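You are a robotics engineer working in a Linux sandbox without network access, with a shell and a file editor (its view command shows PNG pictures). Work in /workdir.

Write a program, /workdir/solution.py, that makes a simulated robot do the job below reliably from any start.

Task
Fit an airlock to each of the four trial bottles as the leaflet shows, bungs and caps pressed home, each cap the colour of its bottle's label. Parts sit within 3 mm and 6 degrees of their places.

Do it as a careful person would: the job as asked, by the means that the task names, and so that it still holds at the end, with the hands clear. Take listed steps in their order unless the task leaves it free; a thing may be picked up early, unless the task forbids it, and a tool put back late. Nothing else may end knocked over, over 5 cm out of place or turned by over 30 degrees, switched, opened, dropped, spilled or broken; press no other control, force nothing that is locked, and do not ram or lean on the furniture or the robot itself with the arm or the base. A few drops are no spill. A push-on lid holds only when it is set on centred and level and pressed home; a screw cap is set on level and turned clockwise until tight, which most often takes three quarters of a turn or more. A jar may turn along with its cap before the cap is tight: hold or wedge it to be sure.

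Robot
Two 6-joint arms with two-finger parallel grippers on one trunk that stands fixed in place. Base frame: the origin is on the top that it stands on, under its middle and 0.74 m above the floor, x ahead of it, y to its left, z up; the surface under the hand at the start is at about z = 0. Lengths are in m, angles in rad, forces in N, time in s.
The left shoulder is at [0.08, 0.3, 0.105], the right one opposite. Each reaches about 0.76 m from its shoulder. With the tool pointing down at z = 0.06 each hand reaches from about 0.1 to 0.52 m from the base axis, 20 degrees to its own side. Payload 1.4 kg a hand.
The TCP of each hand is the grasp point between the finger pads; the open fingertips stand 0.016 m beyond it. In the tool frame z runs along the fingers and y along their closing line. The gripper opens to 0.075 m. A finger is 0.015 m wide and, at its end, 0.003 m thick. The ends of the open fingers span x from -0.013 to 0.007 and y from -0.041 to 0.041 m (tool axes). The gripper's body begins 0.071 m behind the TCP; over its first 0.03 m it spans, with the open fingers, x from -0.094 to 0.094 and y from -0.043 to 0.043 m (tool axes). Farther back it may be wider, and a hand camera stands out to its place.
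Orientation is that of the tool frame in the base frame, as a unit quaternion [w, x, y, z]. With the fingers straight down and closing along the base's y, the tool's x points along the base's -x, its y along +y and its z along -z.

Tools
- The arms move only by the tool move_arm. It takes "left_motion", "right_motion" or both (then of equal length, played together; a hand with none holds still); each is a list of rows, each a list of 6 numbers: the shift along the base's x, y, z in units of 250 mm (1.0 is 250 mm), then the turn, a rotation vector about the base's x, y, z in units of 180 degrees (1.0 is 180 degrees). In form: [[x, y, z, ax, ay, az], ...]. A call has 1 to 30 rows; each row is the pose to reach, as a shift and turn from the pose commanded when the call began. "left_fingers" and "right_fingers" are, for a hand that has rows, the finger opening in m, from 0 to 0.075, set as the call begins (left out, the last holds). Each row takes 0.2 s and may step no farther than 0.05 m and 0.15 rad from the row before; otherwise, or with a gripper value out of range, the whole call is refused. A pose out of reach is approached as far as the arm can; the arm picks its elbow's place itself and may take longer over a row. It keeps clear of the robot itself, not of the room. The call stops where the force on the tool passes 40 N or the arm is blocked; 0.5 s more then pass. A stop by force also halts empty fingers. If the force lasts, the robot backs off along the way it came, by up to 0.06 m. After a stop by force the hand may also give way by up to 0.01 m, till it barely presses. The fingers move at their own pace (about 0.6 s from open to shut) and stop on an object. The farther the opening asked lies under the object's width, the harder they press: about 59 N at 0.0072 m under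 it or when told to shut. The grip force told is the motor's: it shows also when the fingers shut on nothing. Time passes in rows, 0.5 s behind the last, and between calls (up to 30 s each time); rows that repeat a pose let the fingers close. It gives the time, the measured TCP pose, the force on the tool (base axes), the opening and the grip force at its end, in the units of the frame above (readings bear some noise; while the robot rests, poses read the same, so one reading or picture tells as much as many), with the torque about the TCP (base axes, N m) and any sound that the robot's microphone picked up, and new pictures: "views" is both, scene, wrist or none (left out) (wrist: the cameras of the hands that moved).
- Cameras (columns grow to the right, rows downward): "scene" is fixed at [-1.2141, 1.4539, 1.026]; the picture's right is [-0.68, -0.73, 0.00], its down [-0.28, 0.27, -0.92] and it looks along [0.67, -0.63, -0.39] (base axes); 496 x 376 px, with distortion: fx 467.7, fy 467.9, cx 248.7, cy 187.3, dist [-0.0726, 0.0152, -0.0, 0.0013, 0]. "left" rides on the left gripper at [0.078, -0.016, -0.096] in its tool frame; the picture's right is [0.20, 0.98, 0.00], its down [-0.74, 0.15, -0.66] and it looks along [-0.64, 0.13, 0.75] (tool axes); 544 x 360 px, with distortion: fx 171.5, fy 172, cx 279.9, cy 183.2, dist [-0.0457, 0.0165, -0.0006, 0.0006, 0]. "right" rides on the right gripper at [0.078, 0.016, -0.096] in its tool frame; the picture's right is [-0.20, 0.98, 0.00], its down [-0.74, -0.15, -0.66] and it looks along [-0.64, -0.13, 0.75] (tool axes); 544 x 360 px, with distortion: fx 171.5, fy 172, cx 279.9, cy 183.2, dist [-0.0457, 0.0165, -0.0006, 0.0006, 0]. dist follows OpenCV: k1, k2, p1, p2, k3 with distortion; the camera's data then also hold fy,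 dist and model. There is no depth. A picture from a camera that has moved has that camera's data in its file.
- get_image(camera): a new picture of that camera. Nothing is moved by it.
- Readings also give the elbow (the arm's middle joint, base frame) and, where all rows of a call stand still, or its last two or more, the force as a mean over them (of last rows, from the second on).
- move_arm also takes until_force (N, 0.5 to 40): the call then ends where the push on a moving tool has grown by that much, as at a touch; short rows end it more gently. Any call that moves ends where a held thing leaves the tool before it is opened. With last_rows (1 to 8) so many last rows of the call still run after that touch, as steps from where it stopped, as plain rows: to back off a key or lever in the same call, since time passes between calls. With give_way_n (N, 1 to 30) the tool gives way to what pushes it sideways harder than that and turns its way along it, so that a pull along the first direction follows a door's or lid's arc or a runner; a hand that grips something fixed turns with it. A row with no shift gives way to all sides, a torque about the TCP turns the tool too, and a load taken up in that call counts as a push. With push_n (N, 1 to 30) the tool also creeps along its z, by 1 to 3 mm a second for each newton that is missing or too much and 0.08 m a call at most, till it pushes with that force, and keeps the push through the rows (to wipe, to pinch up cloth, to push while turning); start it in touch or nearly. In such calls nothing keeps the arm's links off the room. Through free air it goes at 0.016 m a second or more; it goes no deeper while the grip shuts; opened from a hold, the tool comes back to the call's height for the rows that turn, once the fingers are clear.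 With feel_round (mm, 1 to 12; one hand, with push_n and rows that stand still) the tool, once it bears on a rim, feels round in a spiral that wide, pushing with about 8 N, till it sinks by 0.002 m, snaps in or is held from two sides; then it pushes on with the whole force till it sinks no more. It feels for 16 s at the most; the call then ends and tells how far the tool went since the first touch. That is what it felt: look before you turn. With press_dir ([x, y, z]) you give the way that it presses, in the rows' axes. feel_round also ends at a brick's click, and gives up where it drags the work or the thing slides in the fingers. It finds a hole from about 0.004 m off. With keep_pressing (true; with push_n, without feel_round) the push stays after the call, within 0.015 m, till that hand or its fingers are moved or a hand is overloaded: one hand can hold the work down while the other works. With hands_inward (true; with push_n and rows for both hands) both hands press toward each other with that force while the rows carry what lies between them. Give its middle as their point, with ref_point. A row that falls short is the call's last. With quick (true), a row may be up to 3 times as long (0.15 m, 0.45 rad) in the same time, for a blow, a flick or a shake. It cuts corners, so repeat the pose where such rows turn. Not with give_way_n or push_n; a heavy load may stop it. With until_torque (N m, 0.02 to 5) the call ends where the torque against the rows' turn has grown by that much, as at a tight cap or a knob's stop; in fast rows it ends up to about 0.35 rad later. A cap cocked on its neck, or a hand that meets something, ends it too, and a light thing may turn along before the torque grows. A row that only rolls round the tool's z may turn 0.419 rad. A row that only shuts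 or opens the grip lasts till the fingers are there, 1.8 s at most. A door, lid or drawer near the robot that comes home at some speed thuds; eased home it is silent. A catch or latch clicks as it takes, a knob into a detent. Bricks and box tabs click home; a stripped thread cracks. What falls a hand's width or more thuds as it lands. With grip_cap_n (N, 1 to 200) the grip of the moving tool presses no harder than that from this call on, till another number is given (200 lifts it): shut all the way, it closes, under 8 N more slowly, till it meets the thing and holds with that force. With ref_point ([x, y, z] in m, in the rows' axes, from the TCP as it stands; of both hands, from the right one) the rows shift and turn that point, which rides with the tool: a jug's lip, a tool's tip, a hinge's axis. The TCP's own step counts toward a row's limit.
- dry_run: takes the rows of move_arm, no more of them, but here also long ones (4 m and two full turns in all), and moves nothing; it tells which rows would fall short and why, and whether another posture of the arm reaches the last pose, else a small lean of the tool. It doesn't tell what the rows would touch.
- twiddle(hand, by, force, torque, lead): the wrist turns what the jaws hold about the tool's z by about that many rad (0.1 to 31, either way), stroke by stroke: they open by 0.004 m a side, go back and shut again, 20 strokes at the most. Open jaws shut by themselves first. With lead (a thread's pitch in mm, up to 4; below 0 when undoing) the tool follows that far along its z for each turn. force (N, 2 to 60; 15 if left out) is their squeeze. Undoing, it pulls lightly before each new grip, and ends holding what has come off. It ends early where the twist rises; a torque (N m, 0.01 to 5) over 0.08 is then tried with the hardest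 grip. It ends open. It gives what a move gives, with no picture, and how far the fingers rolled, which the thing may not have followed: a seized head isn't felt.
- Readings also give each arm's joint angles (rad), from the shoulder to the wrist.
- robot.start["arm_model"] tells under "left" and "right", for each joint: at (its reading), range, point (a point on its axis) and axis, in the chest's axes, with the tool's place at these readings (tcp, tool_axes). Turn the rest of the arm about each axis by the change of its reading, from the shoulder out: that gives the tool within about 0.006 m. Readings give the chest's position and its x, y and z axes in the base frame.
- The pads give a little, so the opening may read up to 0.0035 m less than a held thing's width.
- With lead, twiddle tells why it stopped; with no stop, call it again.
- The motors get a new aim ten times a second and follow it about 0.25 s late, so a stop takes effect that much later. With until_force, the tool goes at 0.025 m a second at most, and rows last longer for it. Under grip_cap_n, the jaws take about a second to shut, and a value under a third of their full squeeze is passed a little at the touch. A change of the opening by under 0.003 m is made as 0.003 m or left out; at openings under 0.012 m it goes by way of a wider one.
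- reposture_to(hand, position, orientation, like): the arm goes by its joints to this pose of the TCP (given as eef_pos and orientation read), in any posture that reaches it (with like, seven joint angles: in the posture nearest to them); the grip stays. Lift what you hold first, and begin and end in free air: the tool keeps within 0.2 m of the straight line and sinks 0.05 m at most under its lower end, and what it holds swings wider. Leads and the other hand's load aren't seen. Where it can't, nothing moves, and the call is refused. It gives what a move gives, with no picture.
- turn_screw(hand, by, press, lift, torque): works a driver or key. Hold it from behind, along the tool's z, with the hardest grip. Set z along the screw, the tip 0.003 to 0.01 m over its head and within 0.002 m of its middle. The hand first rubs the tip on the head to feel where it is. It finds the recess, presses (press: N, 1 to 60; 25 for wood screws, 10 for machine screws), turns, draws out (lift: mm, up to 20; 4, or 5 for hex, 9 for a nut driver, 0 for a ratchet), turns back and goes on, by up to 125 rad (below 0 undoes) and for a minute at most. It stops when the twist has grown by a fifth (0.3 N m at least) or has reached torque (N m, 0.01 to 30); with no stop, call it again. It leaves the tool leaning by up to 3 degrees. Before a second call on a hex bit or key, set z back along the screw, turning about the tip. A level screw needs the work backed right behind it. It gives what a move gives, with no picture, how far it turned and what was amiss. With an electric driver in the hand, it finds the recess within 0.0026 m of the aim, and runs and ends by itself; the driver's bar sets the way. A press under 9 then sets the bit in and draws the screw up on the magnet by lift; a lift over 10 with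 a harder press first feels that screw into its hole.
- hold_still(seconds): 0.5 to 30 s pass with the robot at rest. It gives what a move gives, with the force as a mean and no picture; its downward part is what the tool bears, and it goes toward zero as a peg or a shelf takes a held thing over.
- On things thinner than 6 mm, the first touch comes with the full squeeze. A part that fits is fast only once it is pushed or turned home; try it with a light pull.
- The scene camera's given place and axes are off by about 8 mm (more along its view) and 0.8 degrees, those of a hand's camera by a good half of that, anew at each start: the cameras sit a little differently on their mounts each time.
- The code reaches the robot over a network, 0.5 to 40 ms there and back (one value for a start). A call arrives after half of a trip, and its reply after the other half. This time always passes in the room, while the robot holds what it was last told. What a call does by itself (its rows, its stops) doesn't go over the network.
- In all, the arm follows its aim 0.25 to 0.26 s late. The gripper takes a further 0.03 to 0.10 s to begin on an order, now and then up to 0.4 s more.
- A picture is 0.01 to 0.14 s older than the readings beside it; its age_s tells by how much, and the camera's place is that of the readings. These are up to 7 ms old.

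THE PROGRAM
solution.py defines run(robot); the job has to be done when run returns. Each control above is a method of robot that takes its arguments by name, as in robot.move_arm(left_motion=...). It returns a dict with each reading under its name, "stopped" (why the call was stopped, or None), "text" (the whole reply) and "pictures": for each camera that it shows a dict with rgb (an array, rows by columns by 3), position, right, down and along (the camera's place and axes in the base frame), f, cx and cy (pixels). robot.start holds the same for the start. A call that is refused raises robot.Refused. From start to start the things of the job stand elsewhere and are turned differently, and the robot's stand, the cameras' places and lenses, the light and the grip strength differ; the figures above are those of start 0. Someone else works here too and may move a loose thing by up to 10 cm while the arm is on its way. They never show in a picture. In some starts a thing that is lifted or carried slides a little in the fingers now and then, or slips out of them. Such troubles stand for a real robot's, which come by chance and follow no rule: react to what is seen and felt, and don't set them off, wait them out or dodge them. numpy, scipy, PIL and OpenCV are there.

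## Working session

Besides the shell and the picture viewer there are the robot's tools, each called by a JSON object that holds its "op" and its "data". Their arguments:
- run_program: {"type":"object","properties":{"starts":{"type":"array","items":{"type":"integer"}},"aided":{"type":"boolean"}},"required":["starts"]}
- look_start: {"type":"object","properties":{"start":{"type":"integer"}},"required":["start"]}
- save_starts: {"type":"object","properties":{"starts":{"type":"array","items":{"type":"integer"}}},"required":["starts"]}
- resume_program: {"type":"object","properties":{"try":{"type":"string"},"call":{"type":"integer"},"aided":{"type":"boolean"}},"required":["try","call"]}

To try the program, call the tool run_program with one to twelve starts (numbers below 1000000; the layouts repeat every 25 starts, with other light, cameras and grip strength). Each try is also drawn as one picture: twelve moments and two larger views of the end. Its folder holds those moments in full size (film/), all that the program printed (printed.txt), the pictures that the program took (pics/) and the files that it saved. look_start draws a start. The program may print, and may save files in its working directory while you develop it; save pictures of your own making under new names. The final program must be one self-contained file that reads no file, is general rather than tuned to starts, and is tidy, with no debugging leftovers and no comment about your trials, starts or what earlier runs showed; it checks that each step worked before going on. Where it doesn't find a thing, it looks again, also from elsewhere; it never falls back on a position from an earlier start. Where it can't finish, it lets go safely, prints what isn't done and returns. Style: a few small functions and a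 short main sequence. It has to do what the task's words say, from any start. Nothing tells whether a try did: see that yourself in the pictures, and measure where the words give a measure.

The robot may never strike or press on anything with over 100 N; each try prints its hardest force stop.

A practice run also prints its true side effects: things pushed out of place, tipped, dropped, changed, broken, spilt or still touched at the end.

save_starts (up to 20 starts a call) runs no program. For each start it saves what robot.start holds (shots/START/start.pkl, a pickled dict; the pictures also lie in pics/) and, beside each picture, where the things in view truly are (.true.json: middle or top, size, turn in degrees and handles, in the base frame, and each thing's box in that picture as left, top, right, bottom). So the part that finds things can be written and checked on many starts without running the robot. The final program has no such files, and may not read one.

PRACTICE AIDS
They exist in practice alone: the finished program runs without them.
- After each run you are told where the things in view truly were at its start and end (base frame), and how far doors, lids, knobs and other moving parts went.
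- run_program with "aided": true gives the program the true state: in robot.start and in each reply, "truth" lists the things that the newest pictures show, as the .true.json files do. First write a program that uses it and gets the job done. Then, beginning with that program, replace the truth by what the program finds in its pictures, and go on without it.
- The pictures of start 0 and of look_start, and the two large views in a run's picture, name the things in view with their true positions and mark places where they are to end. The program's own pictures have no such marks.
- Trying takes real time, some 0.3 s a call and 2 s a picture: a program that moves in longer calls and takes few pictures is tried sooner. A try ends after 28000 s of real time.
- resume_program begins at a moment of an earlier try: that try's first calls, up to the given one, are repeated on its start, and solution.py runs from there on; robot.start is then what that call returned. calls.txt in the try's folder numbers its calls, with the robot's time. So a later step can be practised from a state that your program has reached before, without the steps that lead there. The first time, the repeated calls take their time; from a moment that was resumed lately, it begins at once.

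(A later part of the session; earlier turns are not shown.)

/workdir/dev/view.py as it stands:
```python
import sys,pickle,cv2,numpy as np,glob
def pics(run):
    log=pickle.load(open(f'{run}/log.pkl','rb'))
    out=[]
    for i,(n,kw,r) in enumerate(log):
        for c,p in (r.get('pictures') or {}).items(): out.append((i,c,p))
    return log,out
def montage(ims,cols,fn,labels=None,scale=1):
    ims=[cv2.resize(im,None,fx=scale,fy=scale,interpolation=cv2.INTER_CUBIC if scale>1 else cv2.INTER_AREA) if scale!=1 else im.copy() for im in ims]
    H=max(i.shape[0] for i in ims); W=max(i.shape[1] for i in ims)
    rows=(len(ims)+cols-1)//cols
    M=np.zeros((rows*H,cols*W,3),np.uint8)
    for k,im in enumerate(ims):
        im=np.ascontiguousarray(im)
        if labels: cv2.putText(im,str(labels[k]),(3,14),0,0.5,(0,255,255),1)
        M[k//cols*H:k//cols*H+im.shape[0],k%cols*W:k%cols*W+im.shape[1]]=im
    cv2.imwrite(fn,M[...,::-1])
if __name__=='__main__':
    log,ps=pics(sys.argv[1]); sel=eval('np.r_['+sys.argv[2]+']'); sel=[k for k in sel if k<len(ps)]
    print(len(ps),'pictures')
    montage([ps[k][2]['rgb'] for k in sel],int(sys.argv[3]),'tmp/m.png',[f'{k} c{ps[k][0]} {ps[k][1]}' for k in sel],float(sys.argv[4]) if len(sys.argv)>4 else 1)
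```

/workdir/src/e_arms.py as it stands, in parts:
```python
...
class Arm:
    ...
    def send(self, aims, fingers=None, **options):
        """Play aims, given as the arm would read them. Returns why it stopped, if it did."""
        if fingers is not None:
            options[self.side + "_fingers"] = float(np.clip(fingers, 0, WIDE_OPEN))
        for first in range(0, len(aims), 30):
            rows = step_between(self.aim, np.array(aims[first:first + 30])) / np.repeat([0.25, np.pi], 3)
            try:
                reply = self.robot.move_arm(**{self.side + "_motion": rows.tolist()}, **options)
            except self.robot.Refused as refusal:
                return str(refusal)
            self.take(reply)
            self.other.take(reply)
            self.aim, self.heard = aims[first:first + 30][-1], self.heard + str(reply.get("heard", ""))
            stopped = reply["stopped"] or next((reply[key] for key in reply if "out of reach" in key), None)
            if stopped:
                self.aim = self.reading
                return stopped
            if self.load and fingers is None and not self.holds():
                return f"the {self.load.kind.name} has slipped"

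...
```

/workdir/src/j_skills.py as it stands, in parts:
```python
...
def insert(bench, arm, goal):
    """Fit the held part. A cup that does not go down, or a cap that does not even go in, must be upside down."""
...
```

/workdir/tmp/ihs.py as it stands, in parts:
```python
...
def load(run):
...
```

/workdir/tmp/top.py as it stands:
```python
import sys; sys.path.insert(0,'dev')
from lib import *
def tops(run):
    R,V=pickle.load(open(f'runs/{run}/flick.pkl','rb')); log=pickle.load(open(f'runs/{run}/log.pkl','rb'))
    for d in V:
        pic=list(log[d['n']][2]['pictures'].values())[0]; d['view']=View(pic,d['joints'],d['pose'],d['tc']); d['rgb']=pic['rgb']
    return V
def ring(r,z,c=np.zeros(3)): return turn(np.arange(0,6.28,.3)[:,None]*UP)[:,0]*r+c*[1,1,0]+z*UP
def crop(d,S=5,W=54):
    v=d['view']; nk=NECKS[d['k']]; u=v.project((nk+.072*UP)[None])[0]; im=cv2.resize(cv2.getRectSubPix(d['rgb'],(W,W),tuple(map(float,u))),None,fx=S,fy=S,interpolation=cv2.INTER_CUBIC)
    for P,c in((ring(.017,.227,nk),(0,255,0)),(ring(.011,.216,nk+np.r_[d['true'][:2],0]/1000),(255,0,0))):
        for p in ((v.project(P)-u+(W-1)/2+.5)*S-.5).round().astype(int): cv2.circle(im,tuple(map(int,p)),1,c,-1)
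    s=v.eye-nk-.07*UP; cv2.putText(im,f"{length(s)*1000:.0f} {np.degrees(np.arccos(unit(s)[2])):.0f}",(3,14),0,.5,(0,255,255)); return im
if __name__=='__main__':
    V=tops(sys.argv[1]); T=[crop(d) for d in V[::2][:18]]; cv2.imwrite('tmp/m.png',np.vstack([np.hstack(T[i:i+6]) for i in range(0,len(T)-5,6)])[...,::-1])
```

{"op": "resume_program", "data": {"try": "032_start107", "call": 438, "aided": true}}

```text
start 107: the program ran to its end; ended at 2105 s after 863 calls; force stops 0; side effects: none; picture: runs/034_start107/film.png
truly, at the start (base frame, m): inner cup middle [0.198, -0.063, 0.028], turned 65.0 degrees; airlock body middle [0.421, 0.402, 0.026], turned -47.0 degrees; inner cup middle [0.275, -0.302, 0.028], turned 121.0 degrees; airlock body middle [0.465, 0.275, 0.056], turned -90.0 degrees; inner cup middle [0.407, -0.189, 0.028], turned 139.0 degrees; airlock body middle [0.321, 0.285, 0.026], turned -10.0 degrees; inner cup middle [0.229, -0.185, 0.028], turned -166.0 degrees; bored bung middle [0.259, 0.294, 0.025], turned 163.0 degrees; red airlock cap middle [0.208, -0.127, 0.017], turned -43.0 degrees; bored bung middle [0.281, 0.375, 0.025], turned -109.0 degrees; yellow airlock cap middle [0.41, -0.308, 0.017], turned -179.0 degrees; bored bung middle [0.537, 0.304, 0.015], turned 91.0 degrees; green airlock cap middle [0.511, -0.235, 0.017], turned -25.0 degrees; bored bung middle [0.466, 0.399, 0.025], turned 147.0 degrees; blue airlock cap middle [0.225, -0.233, 0.017], turned -96.0 degrees; black work board middle [0.355, 0.05, 0.018], turned -90.0 degrees
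truly, at the end (base frame, m): airlock body middle [0.295, 0.01, 0.181], turned -12.0 degrees; inner cup middle [0.295, 0.17, 0.197], turned 70.0 degrees; airlock body middle [0.295, 0.09, 0.181], turned -123.0 degrees; inner cup middle [0.295, 0.009, 0.197], turned 174.0 degrees; airlock body middle [0.295, -0.07, 0.181], turned -97.0 degrees; inner cup middle [0.295, -0.069, 0.197], turned 151.0 degrees; airlock body middle [0.295, 0.17, 0.181], turned 43.0 degrees; inner cup middle [0.296, 0.091, 0.197], turned -86.0 degrees; bored bung middle [0.295, 0.01, 0.146], turned 111.0 degrees; red airlock cap middle [0.208, -0.127, 0.017], turned -43.0 degrees; bored bung middle [0.295, -0.07, 0.146], turned 107.0 degrees; yellow airlock cap middle [0.41, -0.308, 0.017], turned -179.0 degrees; bored bung middle [0.295, 0.17, 0.146], turned 3.0 degrees; green airlock cap middle [0.511, -0.235, 0.017], turned -25.0 degrees; bored bung middle [0.295, 0.09, 0.146], turned 104.0 degrees; blue airlock cap middle [0.225, -0.233, 0.017], turned -96.0 degrees
```

```bash
cd /workdir && export PYTHONPATH=dev:$PYTHONPATH && cat > tmp/fl2.py <<'E'
import pickle,sys,numpy as np
np.set_printoptions(precision=1,suppress=True,linewidth=190)
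for run in sys.argv[1:]:
    R,V=pickle.load(open(f'runs/{run}/flick.pkl','rb')); G={}
    for r in R:
        w=r['way'][:2]; x=r['cs'][-1][:2]-r['c0'][:2]; G.setdefault((r['d'],r['lift']),[]).append(f"k{r['k']}{'lr'[r['side']]} {x@w:.1f}/{x@[-w[1],w[0]]:.1f}(g{np.mean(r['got'],0)[0]:.1f},t{np.mean(r['got'],0)[1]:.1f})")
    for k,v in G.items(): print(k,*v,sep='  ')
E
python3 tmp/fl2.py 034_start107;  python3 tmp/top2.py 034_start107 "local=1,rc=.01"
```

```text
(0.0025, 0.015)  k0l -2.0/0.0(g1.9,t2.0)  k1r -1.3/-0.6(g2.6,t2.0)  k2l -2.7/-0.7(g2.2,t1.8)  k3r -2.0/0.0(g3.0,t1.2)  k0l -2.2/0.3(g2.1,t1.8)  k1l -1.0/0.0(g2.6,t2.0)
(0.0025, 0.045)  k1l -1.0/0.0(g3.0,t0.8)  k2l -1.0/0.0(g1.4,t2.0)  k3l -0.6/-0.8(g2.4,t0.8)  k0l -1.0/0.0(g3.2,t1.0)  k1l -0.9/0.3(g2.8,t1.8)  k2l 0.0/0.0(g2.4,t0.5)
(0.0015, 0.045)  k2l -2.0/0.0(g0.9,t2.0)  k3r -2.2/0.1(g1.7,t1.0)  k0l -2.0/0.0(g1.2,t1.2)  k1l 0.0/0.0(g1.8,t0.5)  k2r -1.0/0.2(g2.0,t1.0)  k3r -0.8/-0.6(g1.4,t0.8)
(0.004, 0.045)  k3r -2.2/-0.3(g3.3,t2.0)  k0l -2.0/0.0(g4.5,t2.0)  k1l -1.0/0.0(g1.5,t2.0)  k2l -1.4/0.1(g3.3,t1.8)  k3r -2.1/0.6(g2.7,t2.0)  k0l -2.2/-0.1(g3.9,t2.0)
(0.0015, 0.015)  k0l -1.0/0.0(g2.1,t0.2)  k1r -0.8/-0.6(g1.1,t0.8)  k2l -1.4/0.1(g1.2,t0.2)  k3r -1.0/1.0(g1.9,t1.5)  k0l 0.0/0.0(g1.4,t0.2)  k1l -1.4/0.4(g1.5,t0.5)
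local=1,rc=.01 30 30 toward-eye,lateral mean [ 0.09 -0.08] sd [0.33 0.35] max 1.1 scores [0.51 0.63 0.7  0.81 0.92]
```

```bash
cd /workdir && export PYTHONPATH=dev:$PYTHONPATH; cat tmp/hov.py; python3 - <<'E'
import sys; sys.path.insert(0,'dev')
from lib import *
import re; from collections import Counter
C=Counter()
for r in glob.glob('runs/0[23]*/log.pkl'):
    if not any(x in r for x in('022','028','032')): continue
    for nm,kw,rep in pickle.load(open(r,'rb')):
        for k,v in rep.items():
            if 'out of reach' in k: C[re.sub(r'[\d.]+','N',v)]+=1
for k,v in C.items(): print(v,k)
E
```

```text
# cache of hover views: (run,n,kind,colour,view dict,planned place,truth(centre,tilt),others)
import os; os.environ['OMP_NUM_THREADS']=os.environ['OPENBLAS_NUM_THREADS']='1'
import sys,re; sys.path.insert(0,'dev')
from lib import *
import lib
exec(open('dev/tail_log.py').read())
def build(run):
    name=os.path.basename(run); fn=f'cache/hov_{name}.pkl'
    if os.path.exists(fn): return pickle.load(open(fn,'rb'))
    log=pickle.load(open(run+'/log.pkl','rb')); cps=sorted(int(f.split('cp')[-1][:-4]) for f in glob.glob(run+'/cp*')); out=[]; plan_=None
    for l in open(run+'/trace.txt').read().splitlines():
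        m=re.match(r'c(\d+) t\d+ plan (\w+) (\w+) \[(.*?)\]',l)
        if m:
            n0=int(m[1]); side,col,pl=m[2],m[3],np.array(m[4].split(),float)/1000
            n=next((i for i in range(n0+1,min(n0+9,len(log))) if log[i][0]=='get_image'),None)
            if n is None or log[n][1]['camera']!=side: continue
            cp=max(c for c in cps if c<=n0); B,_=restore(None,name,cp); arm=B.arms[side=='right']; o=board_origin(B)
            ps=[p for p in B.loose if p.colour==col and length(p.place-pl)<.002]
            if not ps: continue
            r=log[n][2]; last=next(log[i][2] for i in range(n,0,-1) if 'left_eef_pos' in log[i][2])
            for a in B.arms: a.take(last); a.load=None
            class R:
                def get_image(s,camera): return r
            arm.robot=R(); v=B.look(arm); T=[t for t in r.get('truth',[]) if t['name'].endswith(ps[0].kind.name) and (ps[0].kind is not CAP or t['name'].startswith(col))]
            if not T: continue
            t=min(T,key=lambda t:length(np.array(t['centre'])-o-pl))
            out.append(dict(run=name[-3:],n=n,kind=ps[0].kind.name,colour=col,pose=ps[0].pose,view={**v.__dict__,'image':r['pictures'][side]['rgb'],'maps':{}},true=np.array(t['centre'])-o,tilt=t['tilt'],leaf=[f for f in B.fixtures if len(f.shape.solids)==1 and abs(f.pose[0,2])>.3][0].pose,others=[(p.kind.name,p.pose) for p in B.loose+B.fitted if p is not ps[0]]))
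    pickle.dump(out,open(fn,'wb')); return out
def case(h):
    v=View.__new__(View); v.__dict__=dict(h['view']); v.maps={}; v.image=cv2.GaussianBlur(v.image.astype(np.float32),(0,0),.7)
    b=Bench.__new__(Bench); b.fixtures=FURNITURE+[Thing(LEAFLET.shape,h['leaf'])]; p=Part(KINDS[h['kind']],h['pose'],h['colour']); b.loose=[Part(KINDS[k],q,k) for k,q in h['others']]+[p]; b.fitted=[]; b.not_there=[]; b.strictness=1
    b.look_at=lambda *a:b.__dict__.update(second=True) or []
    return b,p,v
def one(run):
    cv2.setNumThreads(1); out=[]; rf=lib.refine; S=[]
    lib.refine=lambda *a,**k:S.append(rf(*a,**k)) or S[-1]
    for h in build(run):
        if h['kind'] not in KIND: continue
        b,p,v=case(h); S.clear()
        try: look_closely(b,p,v); ok=1
        except Trouble: ok=0
        tl=np.degrees(np.arccos(p.axis[2].clip(-1,1)))
        out.append((h['run'],h['n'],h['kind'],h['tilt'],S[0],ok,length(p.place-h['true'])*1000,abs(tl-h['tilt']),length(h['pose'][:3,3]-h['true'])*1000))
    lib.refine=rf; return out
if __name__=='__main__':
    from multiprocessing import Pool
    KIND=sys.argv[2]; runs=sorted(r for p in sys.argv[1].split(',') for r in glob.glob(f'runs/{p}*'))
    for s in sys.argv[3:] or ['']:
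        exec(s,lib.__dict__); R=sum(Pool(2).map(one,runs),[]); print(s[:100])
        for k in KINDS:
            for nm,Q in (('standing',[r for r in R if r[2]==k and r[3]<30]),('lying',[r for r in R if r[2]==k and r[3]>=30])):
                G=[r for r in Q if r[8]<15]
                if G: print(' ',k,nm,len(G),'score min/med %.2f %.2f'%(min(r[4] for r in G),np.median([r[4] for r in G])),'err med %.1f rms %.1f'%(np.median([r[6] for r in G]),np.sqrt(np.mean([r[6]**2 for r in G]))),*[f'{r[0]}/{r[1]}:s{r[4]:.2f},e{r[6]:.0f},t{r[7]:.0f}' for r in G if r[6]>3.3 or r[4]<.36 or r[7]>8],'GONE',*[f'{r[0]}/{r[1]}:s{r[4]:.2f},d{r[8]:.0f},e{r[6]:.0f}' for r in Q if r[8]>=15])
39 row N (row N: the arm would meet the robot's body; short by N m and N rad)
1 row N (row N: joint N at its end (N is at the shoulder); short by N m and N rad)
```

```bash
cd /workdir && wc -l src/* && cat src/e_arms.py src/i_bench.py
```

```text
  129 src/a_geometry.py
  125 src/b_shapes.py
  235 src/c_vision.py
  231 src/d_parts.py
  218 src/e_arms.py
   46 src/f_routes.py
   27 src/g_survey.py
  108 src/h_grasps.py
  135 src/i_bench.py
  291 src/j_skills.py
   22 src/k_main.py
 1567 total
# ---------------------------------------------------------------------------- the arms

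WIDE_OPEN = 0.075
FINGER = np.array([[7, 0, 11], [-6, 0, 11], [7, 3, 11], [-6, 3, 11], [7, 0, -80], [7, 28, -62], [7, 28, -82],
                   [-58, 0, -40], [-90, 0, -60], [-90, 28, -80]]) / 1000
PALM = np.array([[x, y, z] for x in (-94, 7) for y in (-46, 46) for z in (-66, -140)]) / 1000

# Balls (x, y, z, radius) that cover a finger, the rest of the hand, and the upper arm, forearm and wrist.
FINGER_BALLS = np.array([[4, 1, 11, 3], [-4, 1, 11, 3], [2, 3, 2, 5], [-9, 3, 1, 5], [0, 6, -11, 7], [-17, 6, -12, 7],
                         [-3, 9, -26, 11], [-28, 8, -27, 11], [-8, 14, -48, 17], [-44, 14, -52, 18],
                         [-76, 14, -69, 20], [-8, 14, -72, 18]]) / 1000
HAND_BALLS = np.array([[-18, 24, -82, 27], [-18, -24, -82, 27], [-68, 24, -82, 29], [-68, -24, -82, 29],
                       [-44, 0, -120, 37], [-44, 0, -166, 38], [5, 0, -124, 11], [30, 0, -121, 12],
                       [55, 0, -118, 17]]) / 1000
LINK_BALLS = {1: np.array([[0, 0, 190, 45], [0, 0, 264, 58]]) / 1000,
              2: np.array([[-50, 0, 50, 50], [-60, 0, 100, 40], [-60, 0, 150, 40], [-60, 0, 200, 40]]) / 1000,
              3: np.array([[0, 0, 0, 47], [-66, 0, 74, 44], [-40, 0, 30, 38]]) / 1000}
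CAMERA_BALL = np.array([0, 0, -0.018, 0.021])
STIFFNESS = np.array([70, 70, 70, 9, 9, 9])     # of the joints, in N m per rad
BACKLASH = np.array([0.0017, 0, 0, 0, 0, 0])    # how far a joint that bears no weight trails its motor
FOOT = Scene([Thing(cone(0, 0.118, 0.056) + box(0.038, 0.101, 0, 0.06), np.eye(4))])
UPPER_ARM = Scene([Thing(cone(0, 0.264, 0.033), np.eye(4))])


class Trouble(Exception):
    """A step did not go as planned, near this place."""

    def __init__(self, what, place=BLOCK.place):
        super().__init__(what)
        self.place = place * [1, 1, 0] + 0.045 * UP


def eased(count):
    share = np.arange(1, count + 1) / count
    return share * share * (3 - 2 * share)


class Arm:
    """One arm: its readings, what it holds, and its moves, all in true poses in the board's frame."""

    def __init__(self, robot, side):
        self.robot, self.side, self.other, self.table_colour = robot, side, None, None
        self.shunned = []       # joint angles that the arm has lately failed to get to
        self.load, self.grip, self.radius, self.heard = None, None, 0, ""
        self.foot = np.array([*robot.start["arm_model"][side]["point"][0][:2], 0])
        self.joints = np.zeros(6)
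        self.take(robot.start)
        self.aim = self.reading
        picture = robot.start["pictures"][side]
        axes = Rotation.from_matrix(np.transpose([picture[k] for k in ("right", "down", "along")])).as_matrix()
        self.model = Calibration(frame(self.foot), inverse(self.reading) @ frame(picture["position"] - self.foot, axes))

    def take(self, reply):
        rotation = Rotation.from_quat(np.roll(reply[self.side + "_orientation"], -1)).as_matrix()
        self.reading = frame(np.array(reply[self.side + "_eef_pos"]) - self.foot, rotation)
        motors, self.opening = joints_for(self.reading), reply[self.side + "_gripper_width"]
        self.joints = np.fmin(np.fmax(self.joints, motors - BACKLASH), motors + BACKLASH)

    @property
    def tool(self):
        return self.model.tool(self.joints)

    def send(self, aims, fingers=None, **options):
        """Play aims, given as the arm would read them. Returns why it stopped, if it did."""
        if fingers is not None:
            options[self.side + "_fingers"] = float(np.clip(fingers, 0, WIDE_OPEN))
        for first in range(0, len(aims), 30):
            rows = step_between(self.aim, np.array(aims[first:first + 30])) / np.repeat([0.25, np.pi], 3)
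            try:
                reply = self.robot.move_arm(**{self.side + "_motion": rows.tolist()}, **options)
            except self.robot.Refused as refusal:
                return str(refusal)
            self.take(reply)
            self.other.take(reply)
            self.aim, self.heard = aims[first:first + 30][-1], self.heard + str(reply.get("heard", ""))
            stopped = reply["stopped"] or next((reply[key] for key in reply if "out of reach" in key), None)
            if stopped:
                self.aim = self.reading
                return stopped
            if self.load and fingers is None and not self.holds():
                return f"the {self.load.kind.name} has slipped"

    def swing(self, joints, **options):
        """Go straight in joint space."""
        start = joints_for(self.aim)
        samples = tool_at(start + np.linspace(0, 1, 21)[:, None] * (joints - start))
        steps = step_between(samples[:-1], samples[1:])
        count = int(30 * max(length(steps[:, :3]).max() / 0.04, length(steps[:, 3:]).max() / 0.13)) + 1
        aims = tool_at(start + np.append(eased(count), 1)[:, None] * (joints - start))
        stopped = self.send(aims, **options)
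        miss = step_between(self.aim, self.reading)
        self.aim = nudged(self.aim, 0.5 * miss)
        if stopped or length(miss[:3]) > 0.02 or length(miss[3:]) > 0.1:
            self.aim = self.reading
            raise self.held_up(joints, stopped or "it fell short")

    def move(self, aims):
        stopped = self.send(aims)
        if stopped:
            raise self.held_up(self.joints, stopped)

    def held_up(self, joints, why):
        """The trouble to report. The posture is shunned from now on, unless it is only that the load slipped."""
        if not self.load or self.holds():
            self.shunned.append(joints)
        return Trouble(f"the {self.side} arm was held up: {why}", self.tool[:3, 3])

    def step_to(self, tool):
        joints = self.model.joints(tool)
        if joint_slack(joints) < -0.03:
            raise Trouble(f"the {self.side} arm cannot reach that far")
        return step_between(tool_at(self.joints), tool_at(joints))

    def glide(self, tool, pace=0.012):
        """Go straight to a pose nearby, making up for what the arm misses its aim by at present."""
        step = self.step_to(tool)
        count = int(1.5 * max(length(step[:3]) / pace, length(step[3:]) / 0.1)) + 1
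        self.move(nudged(self.aim, np.append(eased(count), 1)[:, None] * step))

    def settle(self, tool, point=np.zeros(3), tolerance=0.0005):
        """Bring a point of the hand right over its place. Friction repeats itself if the hand comes from above."""
        for attempt in range(14):
            miss = carry(tool, point[None])[0] - carry(self.tool, point[None])[0]
            if attempt and length(miss * [1, 1, 0.4]) < tolerance * (1 + 0.06 * attempt):
                return
            step = self.step_to(tool if attempt < 2 else shifted(self.tool, miss.clip(-0.002, 0.002)))
            aim = nudged(self.aim, step * (0.7 if attempt else 1))
            self.move(shifted(aim, np.array([[0.005], [0.005], [0.0025], [0], [0]]) * UP))

    def bent(self, joints, point, force):
        """The aim that makes the soft joints, at these angles, press the point straight down."""
        links = self.model.links(joints)[..., :6, :, :]
        axes = (links[..., :3, :3] @ AXES[..., None])[..., 0]
        return joints - force * np.cross(axes, point[..., None, :] - links[..., :3, 3])[..., 2] / STIFFNESS

    def press(self, joints, point, force):
        """Returns whether the arm could build up the force."""
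        start, end = joints_for(self.aim), self.bent(joints, point, force)
        count = int(np.abs(end - start).max() / 0.03) + 2
        return not self.send(tool_at(start + np.append(eased(count), 1)[:, None] * (end - start)))

    def set_fingers(self, opening, **options):
        self.send([self.aim] * 2, opening, **options)

    def grab(self, part, radius):
        """Close the fingers on a part where it has this radius."""
        self.send([self.aim] * 7, fingers=0, grip_cap_n=part.kind.squeeze)
        self.load, self.grip, self.radius = part, inverse(self.tool) @ part.pose, radius
        self.grip[1, 3] = 0

    def holds(self):
        return -0.009 < self.opening - 2 * self.radius < 0.004 and self.opening > 0.003

    def tip(self):
        """The held part's lower end, in the tool's frame."""
        return self.grip[:3, 3] - self.load.kind.half_length * self.grip[:3, 2]

    def tool_joints(self, pose):
        """The joint angles that bring the held part to a pose."""
        return self.model.joints(pose @ inverse(self.grip))

    def look(self):
        picture = self.robot.get_image(camera=self.side)["pictures"][self.side]
        view = View(picture, self.joints, self.model.camera(self.joints), self.table_colour)
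        self.blank_out(view, self.tool)
        return view

    def blank_out(self, view, tool):
        """Mark what this hand, at that pose, covers in a view."""
        for corners in (PALM, *((FINGER + [0, self.opening / 2, 0]) * [1, side, 1] for side in (1, -1))):
            hull = cv2.convexHull(view.project(carry(tool, corners)).round().astype(np.int32))
            cv2.fillConvexPoly(view.free, hull, 0)
            cv2.polylines(view.free, [hull], True, 0, 4)

    def held(self):
        """The part in the fingers, if any, at its present pose."""
        if self.load:
            self.load.pose = self.tool @ self.grip
        return [self.load] if self.load else []

    def balls(self, links, opening):
        """Centres and radii of balls that cover the arm, given the frames of its links."""
        finger = FINGER_BALLS + [0, opening / 2, 0, 0]
        camera = np.append(carry(self.model.mount, CAMERA_BALL[None, :3]), CAMERA_BALL[3])
        hand = np.vstack([finger, finger * [1, -1, 1, 1], HAND_BALLS, camera])
        groups = {**LINK_BALLS, 6: hand}
        centres = np.concatenate([carry(links[..., i, :, :], group[:, :3]) for i, group in groups.items()], -2)
        return centres, np.concatenate([group[:, 3] for group in groups.values()])

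    def readiness(self, joints):
        """From 0 to 1: how far joint angles are from the arm's limits, from those that it failed to get to,
        and from a stretched elbow or a wrist bent far aside, where its readings are least true.
        """
        slack, joints = joint_slack(joints), np.nan_to_num(joints)
        apart = length(joints[..., None, :] - np.reshape(self.shunned, (-1, 6))).min(-1, initial=1)
        truth = ramp(joints[..., 2], 0.45, 0.95) * ramp(np.abs(joints[..., 4]), 1.55, 0.85)
        return ramp(slack, 0.03, 0.2) * ramp(apart, 0.1, 0.5) * truth

    def own_room(self, joints, opening):
        """How far the wrist and the hand keep from this arm's foot and upper arm, as the robot reckons it."""
        links, first = link_frames(joints), len(LINK_BALLS[1]) + len(LINK_BALLS[2])
        centres, radii = self.balls(links, opening)
        centres, radii = centres[..., first:, :], radii[first:]
        beside_arm = carry(inverse(links[..., 1, :, :]), centres)
        return np.minimum(FOOT.gaps(centres, radii), UPPER_ARM.gaps(beside_arm, radii)).min(-1)

    def clearance(self, joints, scene):
        """The least distance of the arm and its load from the scene and from the arm itself."""
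        gaps = scene.gaps(*self.balls(self.model.links(joints), self.opening)).min(-1)
        gaps = np.minimum(gaps, self.own_room(joints, self.opening) + 0.008)
        if self.load:
            balls, poses = self.load.kind.balls, self.model.tool(joints) @ self.grip
            gaps = np.minimum(gaps, scene.gaps(carry(poses, balls[:, :3]), balls[:, 3]).min(-1))
        return gaps

    def as_thing(self):
        centres, radii = self.balls(self.model.links(self.joints), self.opening)
        return Thing(Shape(np.c_[centres, np.outer(radii, [1, 1, 0.85]), np.ones(len(radii))], []), np.eye(4))
# ---------------------------------------------------------------------------- the bench

SEARCH_PLACES = [np.array([x, y, 0.02]) for x in (-0.19, 0.08) for y in (-0.42, -0.26, -0.09, 0.09, 0.26, 0.42)]
ROUND_ABOUT = 0.012 * np.vstack([np.zeros(3), np.eye(3), -np.eye(3)])


class Bench:
    """What is known of the arms, the furniture and the parts."""

    def __init__(self, robot):
        self.arms = left, right = Arm(robot, "left"), Arm(robot, "right")
        left.other, right.other = right, left
        self.fixtures, self.loose, self.fitted, self.not_there = list(FURNITURE), [], [], []
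        self.backdrops = [WALLS]    # what pale parts are hard to make out against
        self.strictness = 1.0       # lowered whenever a whole search fails

    def survey(self):
        """Calibrate both arms and find the parts. Returns the colours of the labels."""
        views = [view for arm in self.arms for view in self.take_bearings(arm)]
        self.backdrops.append(find_leaflet(views, Scene(FURNITURE)))
        self.fixtures.append(self.backdrops[-1])
        for _ in range(2):
            self.find_missing(views)
        return read_labels(views, Scene(FURNITURE))

    def take_bearings(self, arm):
        views, scene = look_round(arm), Scene(FURNITURE)
        arm.model.find_board(views)
        arm.model.fit(views, [MAT, RACK, BLOCK], scene, [28, 22, 16, 12], keep=False)
        arm.model.fit(views, LANDMARKS, scene, [9, 6, 4, 3, 2, 2])
        arm.table_colour = table_colour(views, scene)
        for view in views:
            view.table_colour = arm.table_colour
        foot = arm.model.foot[:3, 3] * [1, 1, 0]
        self.fixtures.append(Thing(cone(0, 0.15, 0.055) + box(0.045, 0.105, 0, 0.025), frame(foot)))
        self.fixtures.append(Thing(cone(0, 0.9, 0.04), frame(foot - arm.foot)))
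        return views

    def things(self, *but):
        """All that stands on the table."""
        return self.fixtures + [part for part in self.loose + self.fitted if part not in but]

    def around(self, arm, *but):
        """All that an arm has to keep clear of."""
        return self.things(*but) + [arm.other.as_thing()]

    def landmarks(self):
        return LANDMARKS + [part for part in self.fitted if part.kind in (BUNG, BODY)]

    def missing(self):
        wanted = list(ALL_PARTS)
        for part in self.loose + self.fitted + [arm.load for arm in self.arms if arm.load]:
            wanted.remove((part.kind, part.colour))
        return wanted

    def find_missing(self, views):
        found = find_parts(self.missing(), views, self.things() + self.not_there, 0.33 * self.strictness)
        for part in found:
            if part.kind is CUP:
                part.sure = turn_closed_end_up(part, views, Scene(self.things())) > 1 and part.axis[2] > 0.9
        self.loose += found

    def search(self, near):
        """Look over the table, from a place outward, until no part is missing."""
        views = []
        for place in [near] + sorted(SEARCH_PLACES, key=lambda place: length(place - near)):
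            if not self.missing():
                return
            views += self.look_at(place, UP, 0.22)
            if len(views) > 1:
                self.find_missing(views)
        self.not_there, self.strictness = [], 0.85 * self.strictness

    def go(self, arm, joints):
        """Bring the arm to these joint angles, after the other arm has made way if it must."""
        line = np.linspace(arm.joints, joints, 12)[1:]
        crowded = arm.clearance(line, Scene([arm.other.as_thing()])).min() < 0.015
        stops = [] if crowded else route(arm, joints, Scene(self.around(arm)))
        if not stops:
            self.park(arm.other)
            stops = route(arm, joints, Scene(self.around(arm)))
        if not stops:
            raise arm.held_up(joints, "there is no free way")
        follow(arm, stops)

    def park(self, arm):
        follow(arm, route(arm, posture(arm, REST), Scene(self.around(arm))))

    def back_off(self, arm):
        """Draw the hand out straight: upward with a load, else on the line that gets it clear soonest."""
        tool, share = arm.tool, np.linspace(0, 1, 5)[:, None]
        ways = np.vstack([UP] if arm.load else [share * UP - (1 - share) * tool[:3, 2], tool[:3, 0], tool[:3, 0] + UP])
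        lines = shifted(tool, unit(ways)[:, None] * np.arange(0, 0.08, 0.005)[:, None])
        joints = arm.model.joints(lines)
        room = arm.clearance(np.nan_to_num(joints), Scene(self.around(arm)))
        room = np.where(joint_slack(joints) > 0, room.clip(None, 0.014), -0.02)
        best = np.argmax(room.sum(1) + 10 * room[:, 1:9].min(1))
        if room[best].argmax():
            arm.glide(lines[best, room[best].argmax()])

    def look(self, arm):
        view = arm.look()
        held = [part for each in self.arms for part in each.held()]
        arm.model.fit([view], self.landmarks(), Scene(self.around(arm) + held), [4, 3, 2, 2])
        return view

    def viewpoint(self, arm, place, axis, distance, subject):
        """A merit and joint angles for a clear view of a place, slanting down and about along the axis."""
        ways, rolls = unit(RANDOM.normal(0, 1, (8000, 3)) + UP), RANDOM.uniform(-np.pi, np.pi, (8000, 1))
        cameras = frame_along(place + ways * distance * RANDOM.uniform(0.9, 1.7, (8000, 1)), -ways)
        cameras[:, :3, :3] @= turn(rolls * UP) @ turn([-0.45, 0, 0])
        joints = np.vstack([arm.joints, arm.model.joints(cameras @ inverse(arm.model.mount))])
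        joints = joints[arm.readiness(joints) > 0.5]
        cameras = arm.model.camera(joints)
        sight, travel = cameras[:, :3, 3] - place, length(joints - arm.joints)
        aside = unit(carry(inverse(cameras), place[None])[:, 0]) - [0, -0.435, 0.9]
        merit = (ramp(length(aside * [0.5, 1, 1]), 0.22, 0.12)
                 * ramp(np.abs(unit(sight) @ axis), 0.1, 0.75) * ramp(np.abs(unit(sight)[:, 2] - 0.6), 0.6, 0.15)
                 * ramp(np.abs(length(sight) - distance), 0.35, 0.02) * ramp(travel, 12, 0))
        best, screens = np.argsort(-merit)[:600], Scene(self.around(arm, subject))
        scene = Scene(self.around(arm) + [Thing(arm.other.as_thing().shape, frame(-LIFT * UP))])
        merit = merit[best] * ramp(arm.clearance(joints[best], scene), 0.02, 0.03)
        merit *= np.mean([~screens.hides(point, cameras[best, :3, 3]) for point in place + ROUND_ABOUT], 0) ** 2
        merit *= 1 - 0.6 * Scene(self.backdrops).hides(place, place - sight[best] * place[2] / sight[best, 2:])
        return merit.max(), joints[best[merit.argmax()]]

    def look_at(self, place, axis, distance, subject=None):
        """A picture of a place by the nearer empty hand that can get a good one, if any can."""
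        for arm in sorted(self.arms * 2, key=lambda arm: length(arm.model.foot[:3, 3] - place)):
            merit, joints = (0, None) if arm.load else self.viewpoint(arm, place, axis, distance, subject)
            if merit > 0.04:
                with suppress(Trouble):
                    follow(arm, route(arm, joints, Scene(self.around(arm))))
                    return [self.look(arm)]
        return []
```

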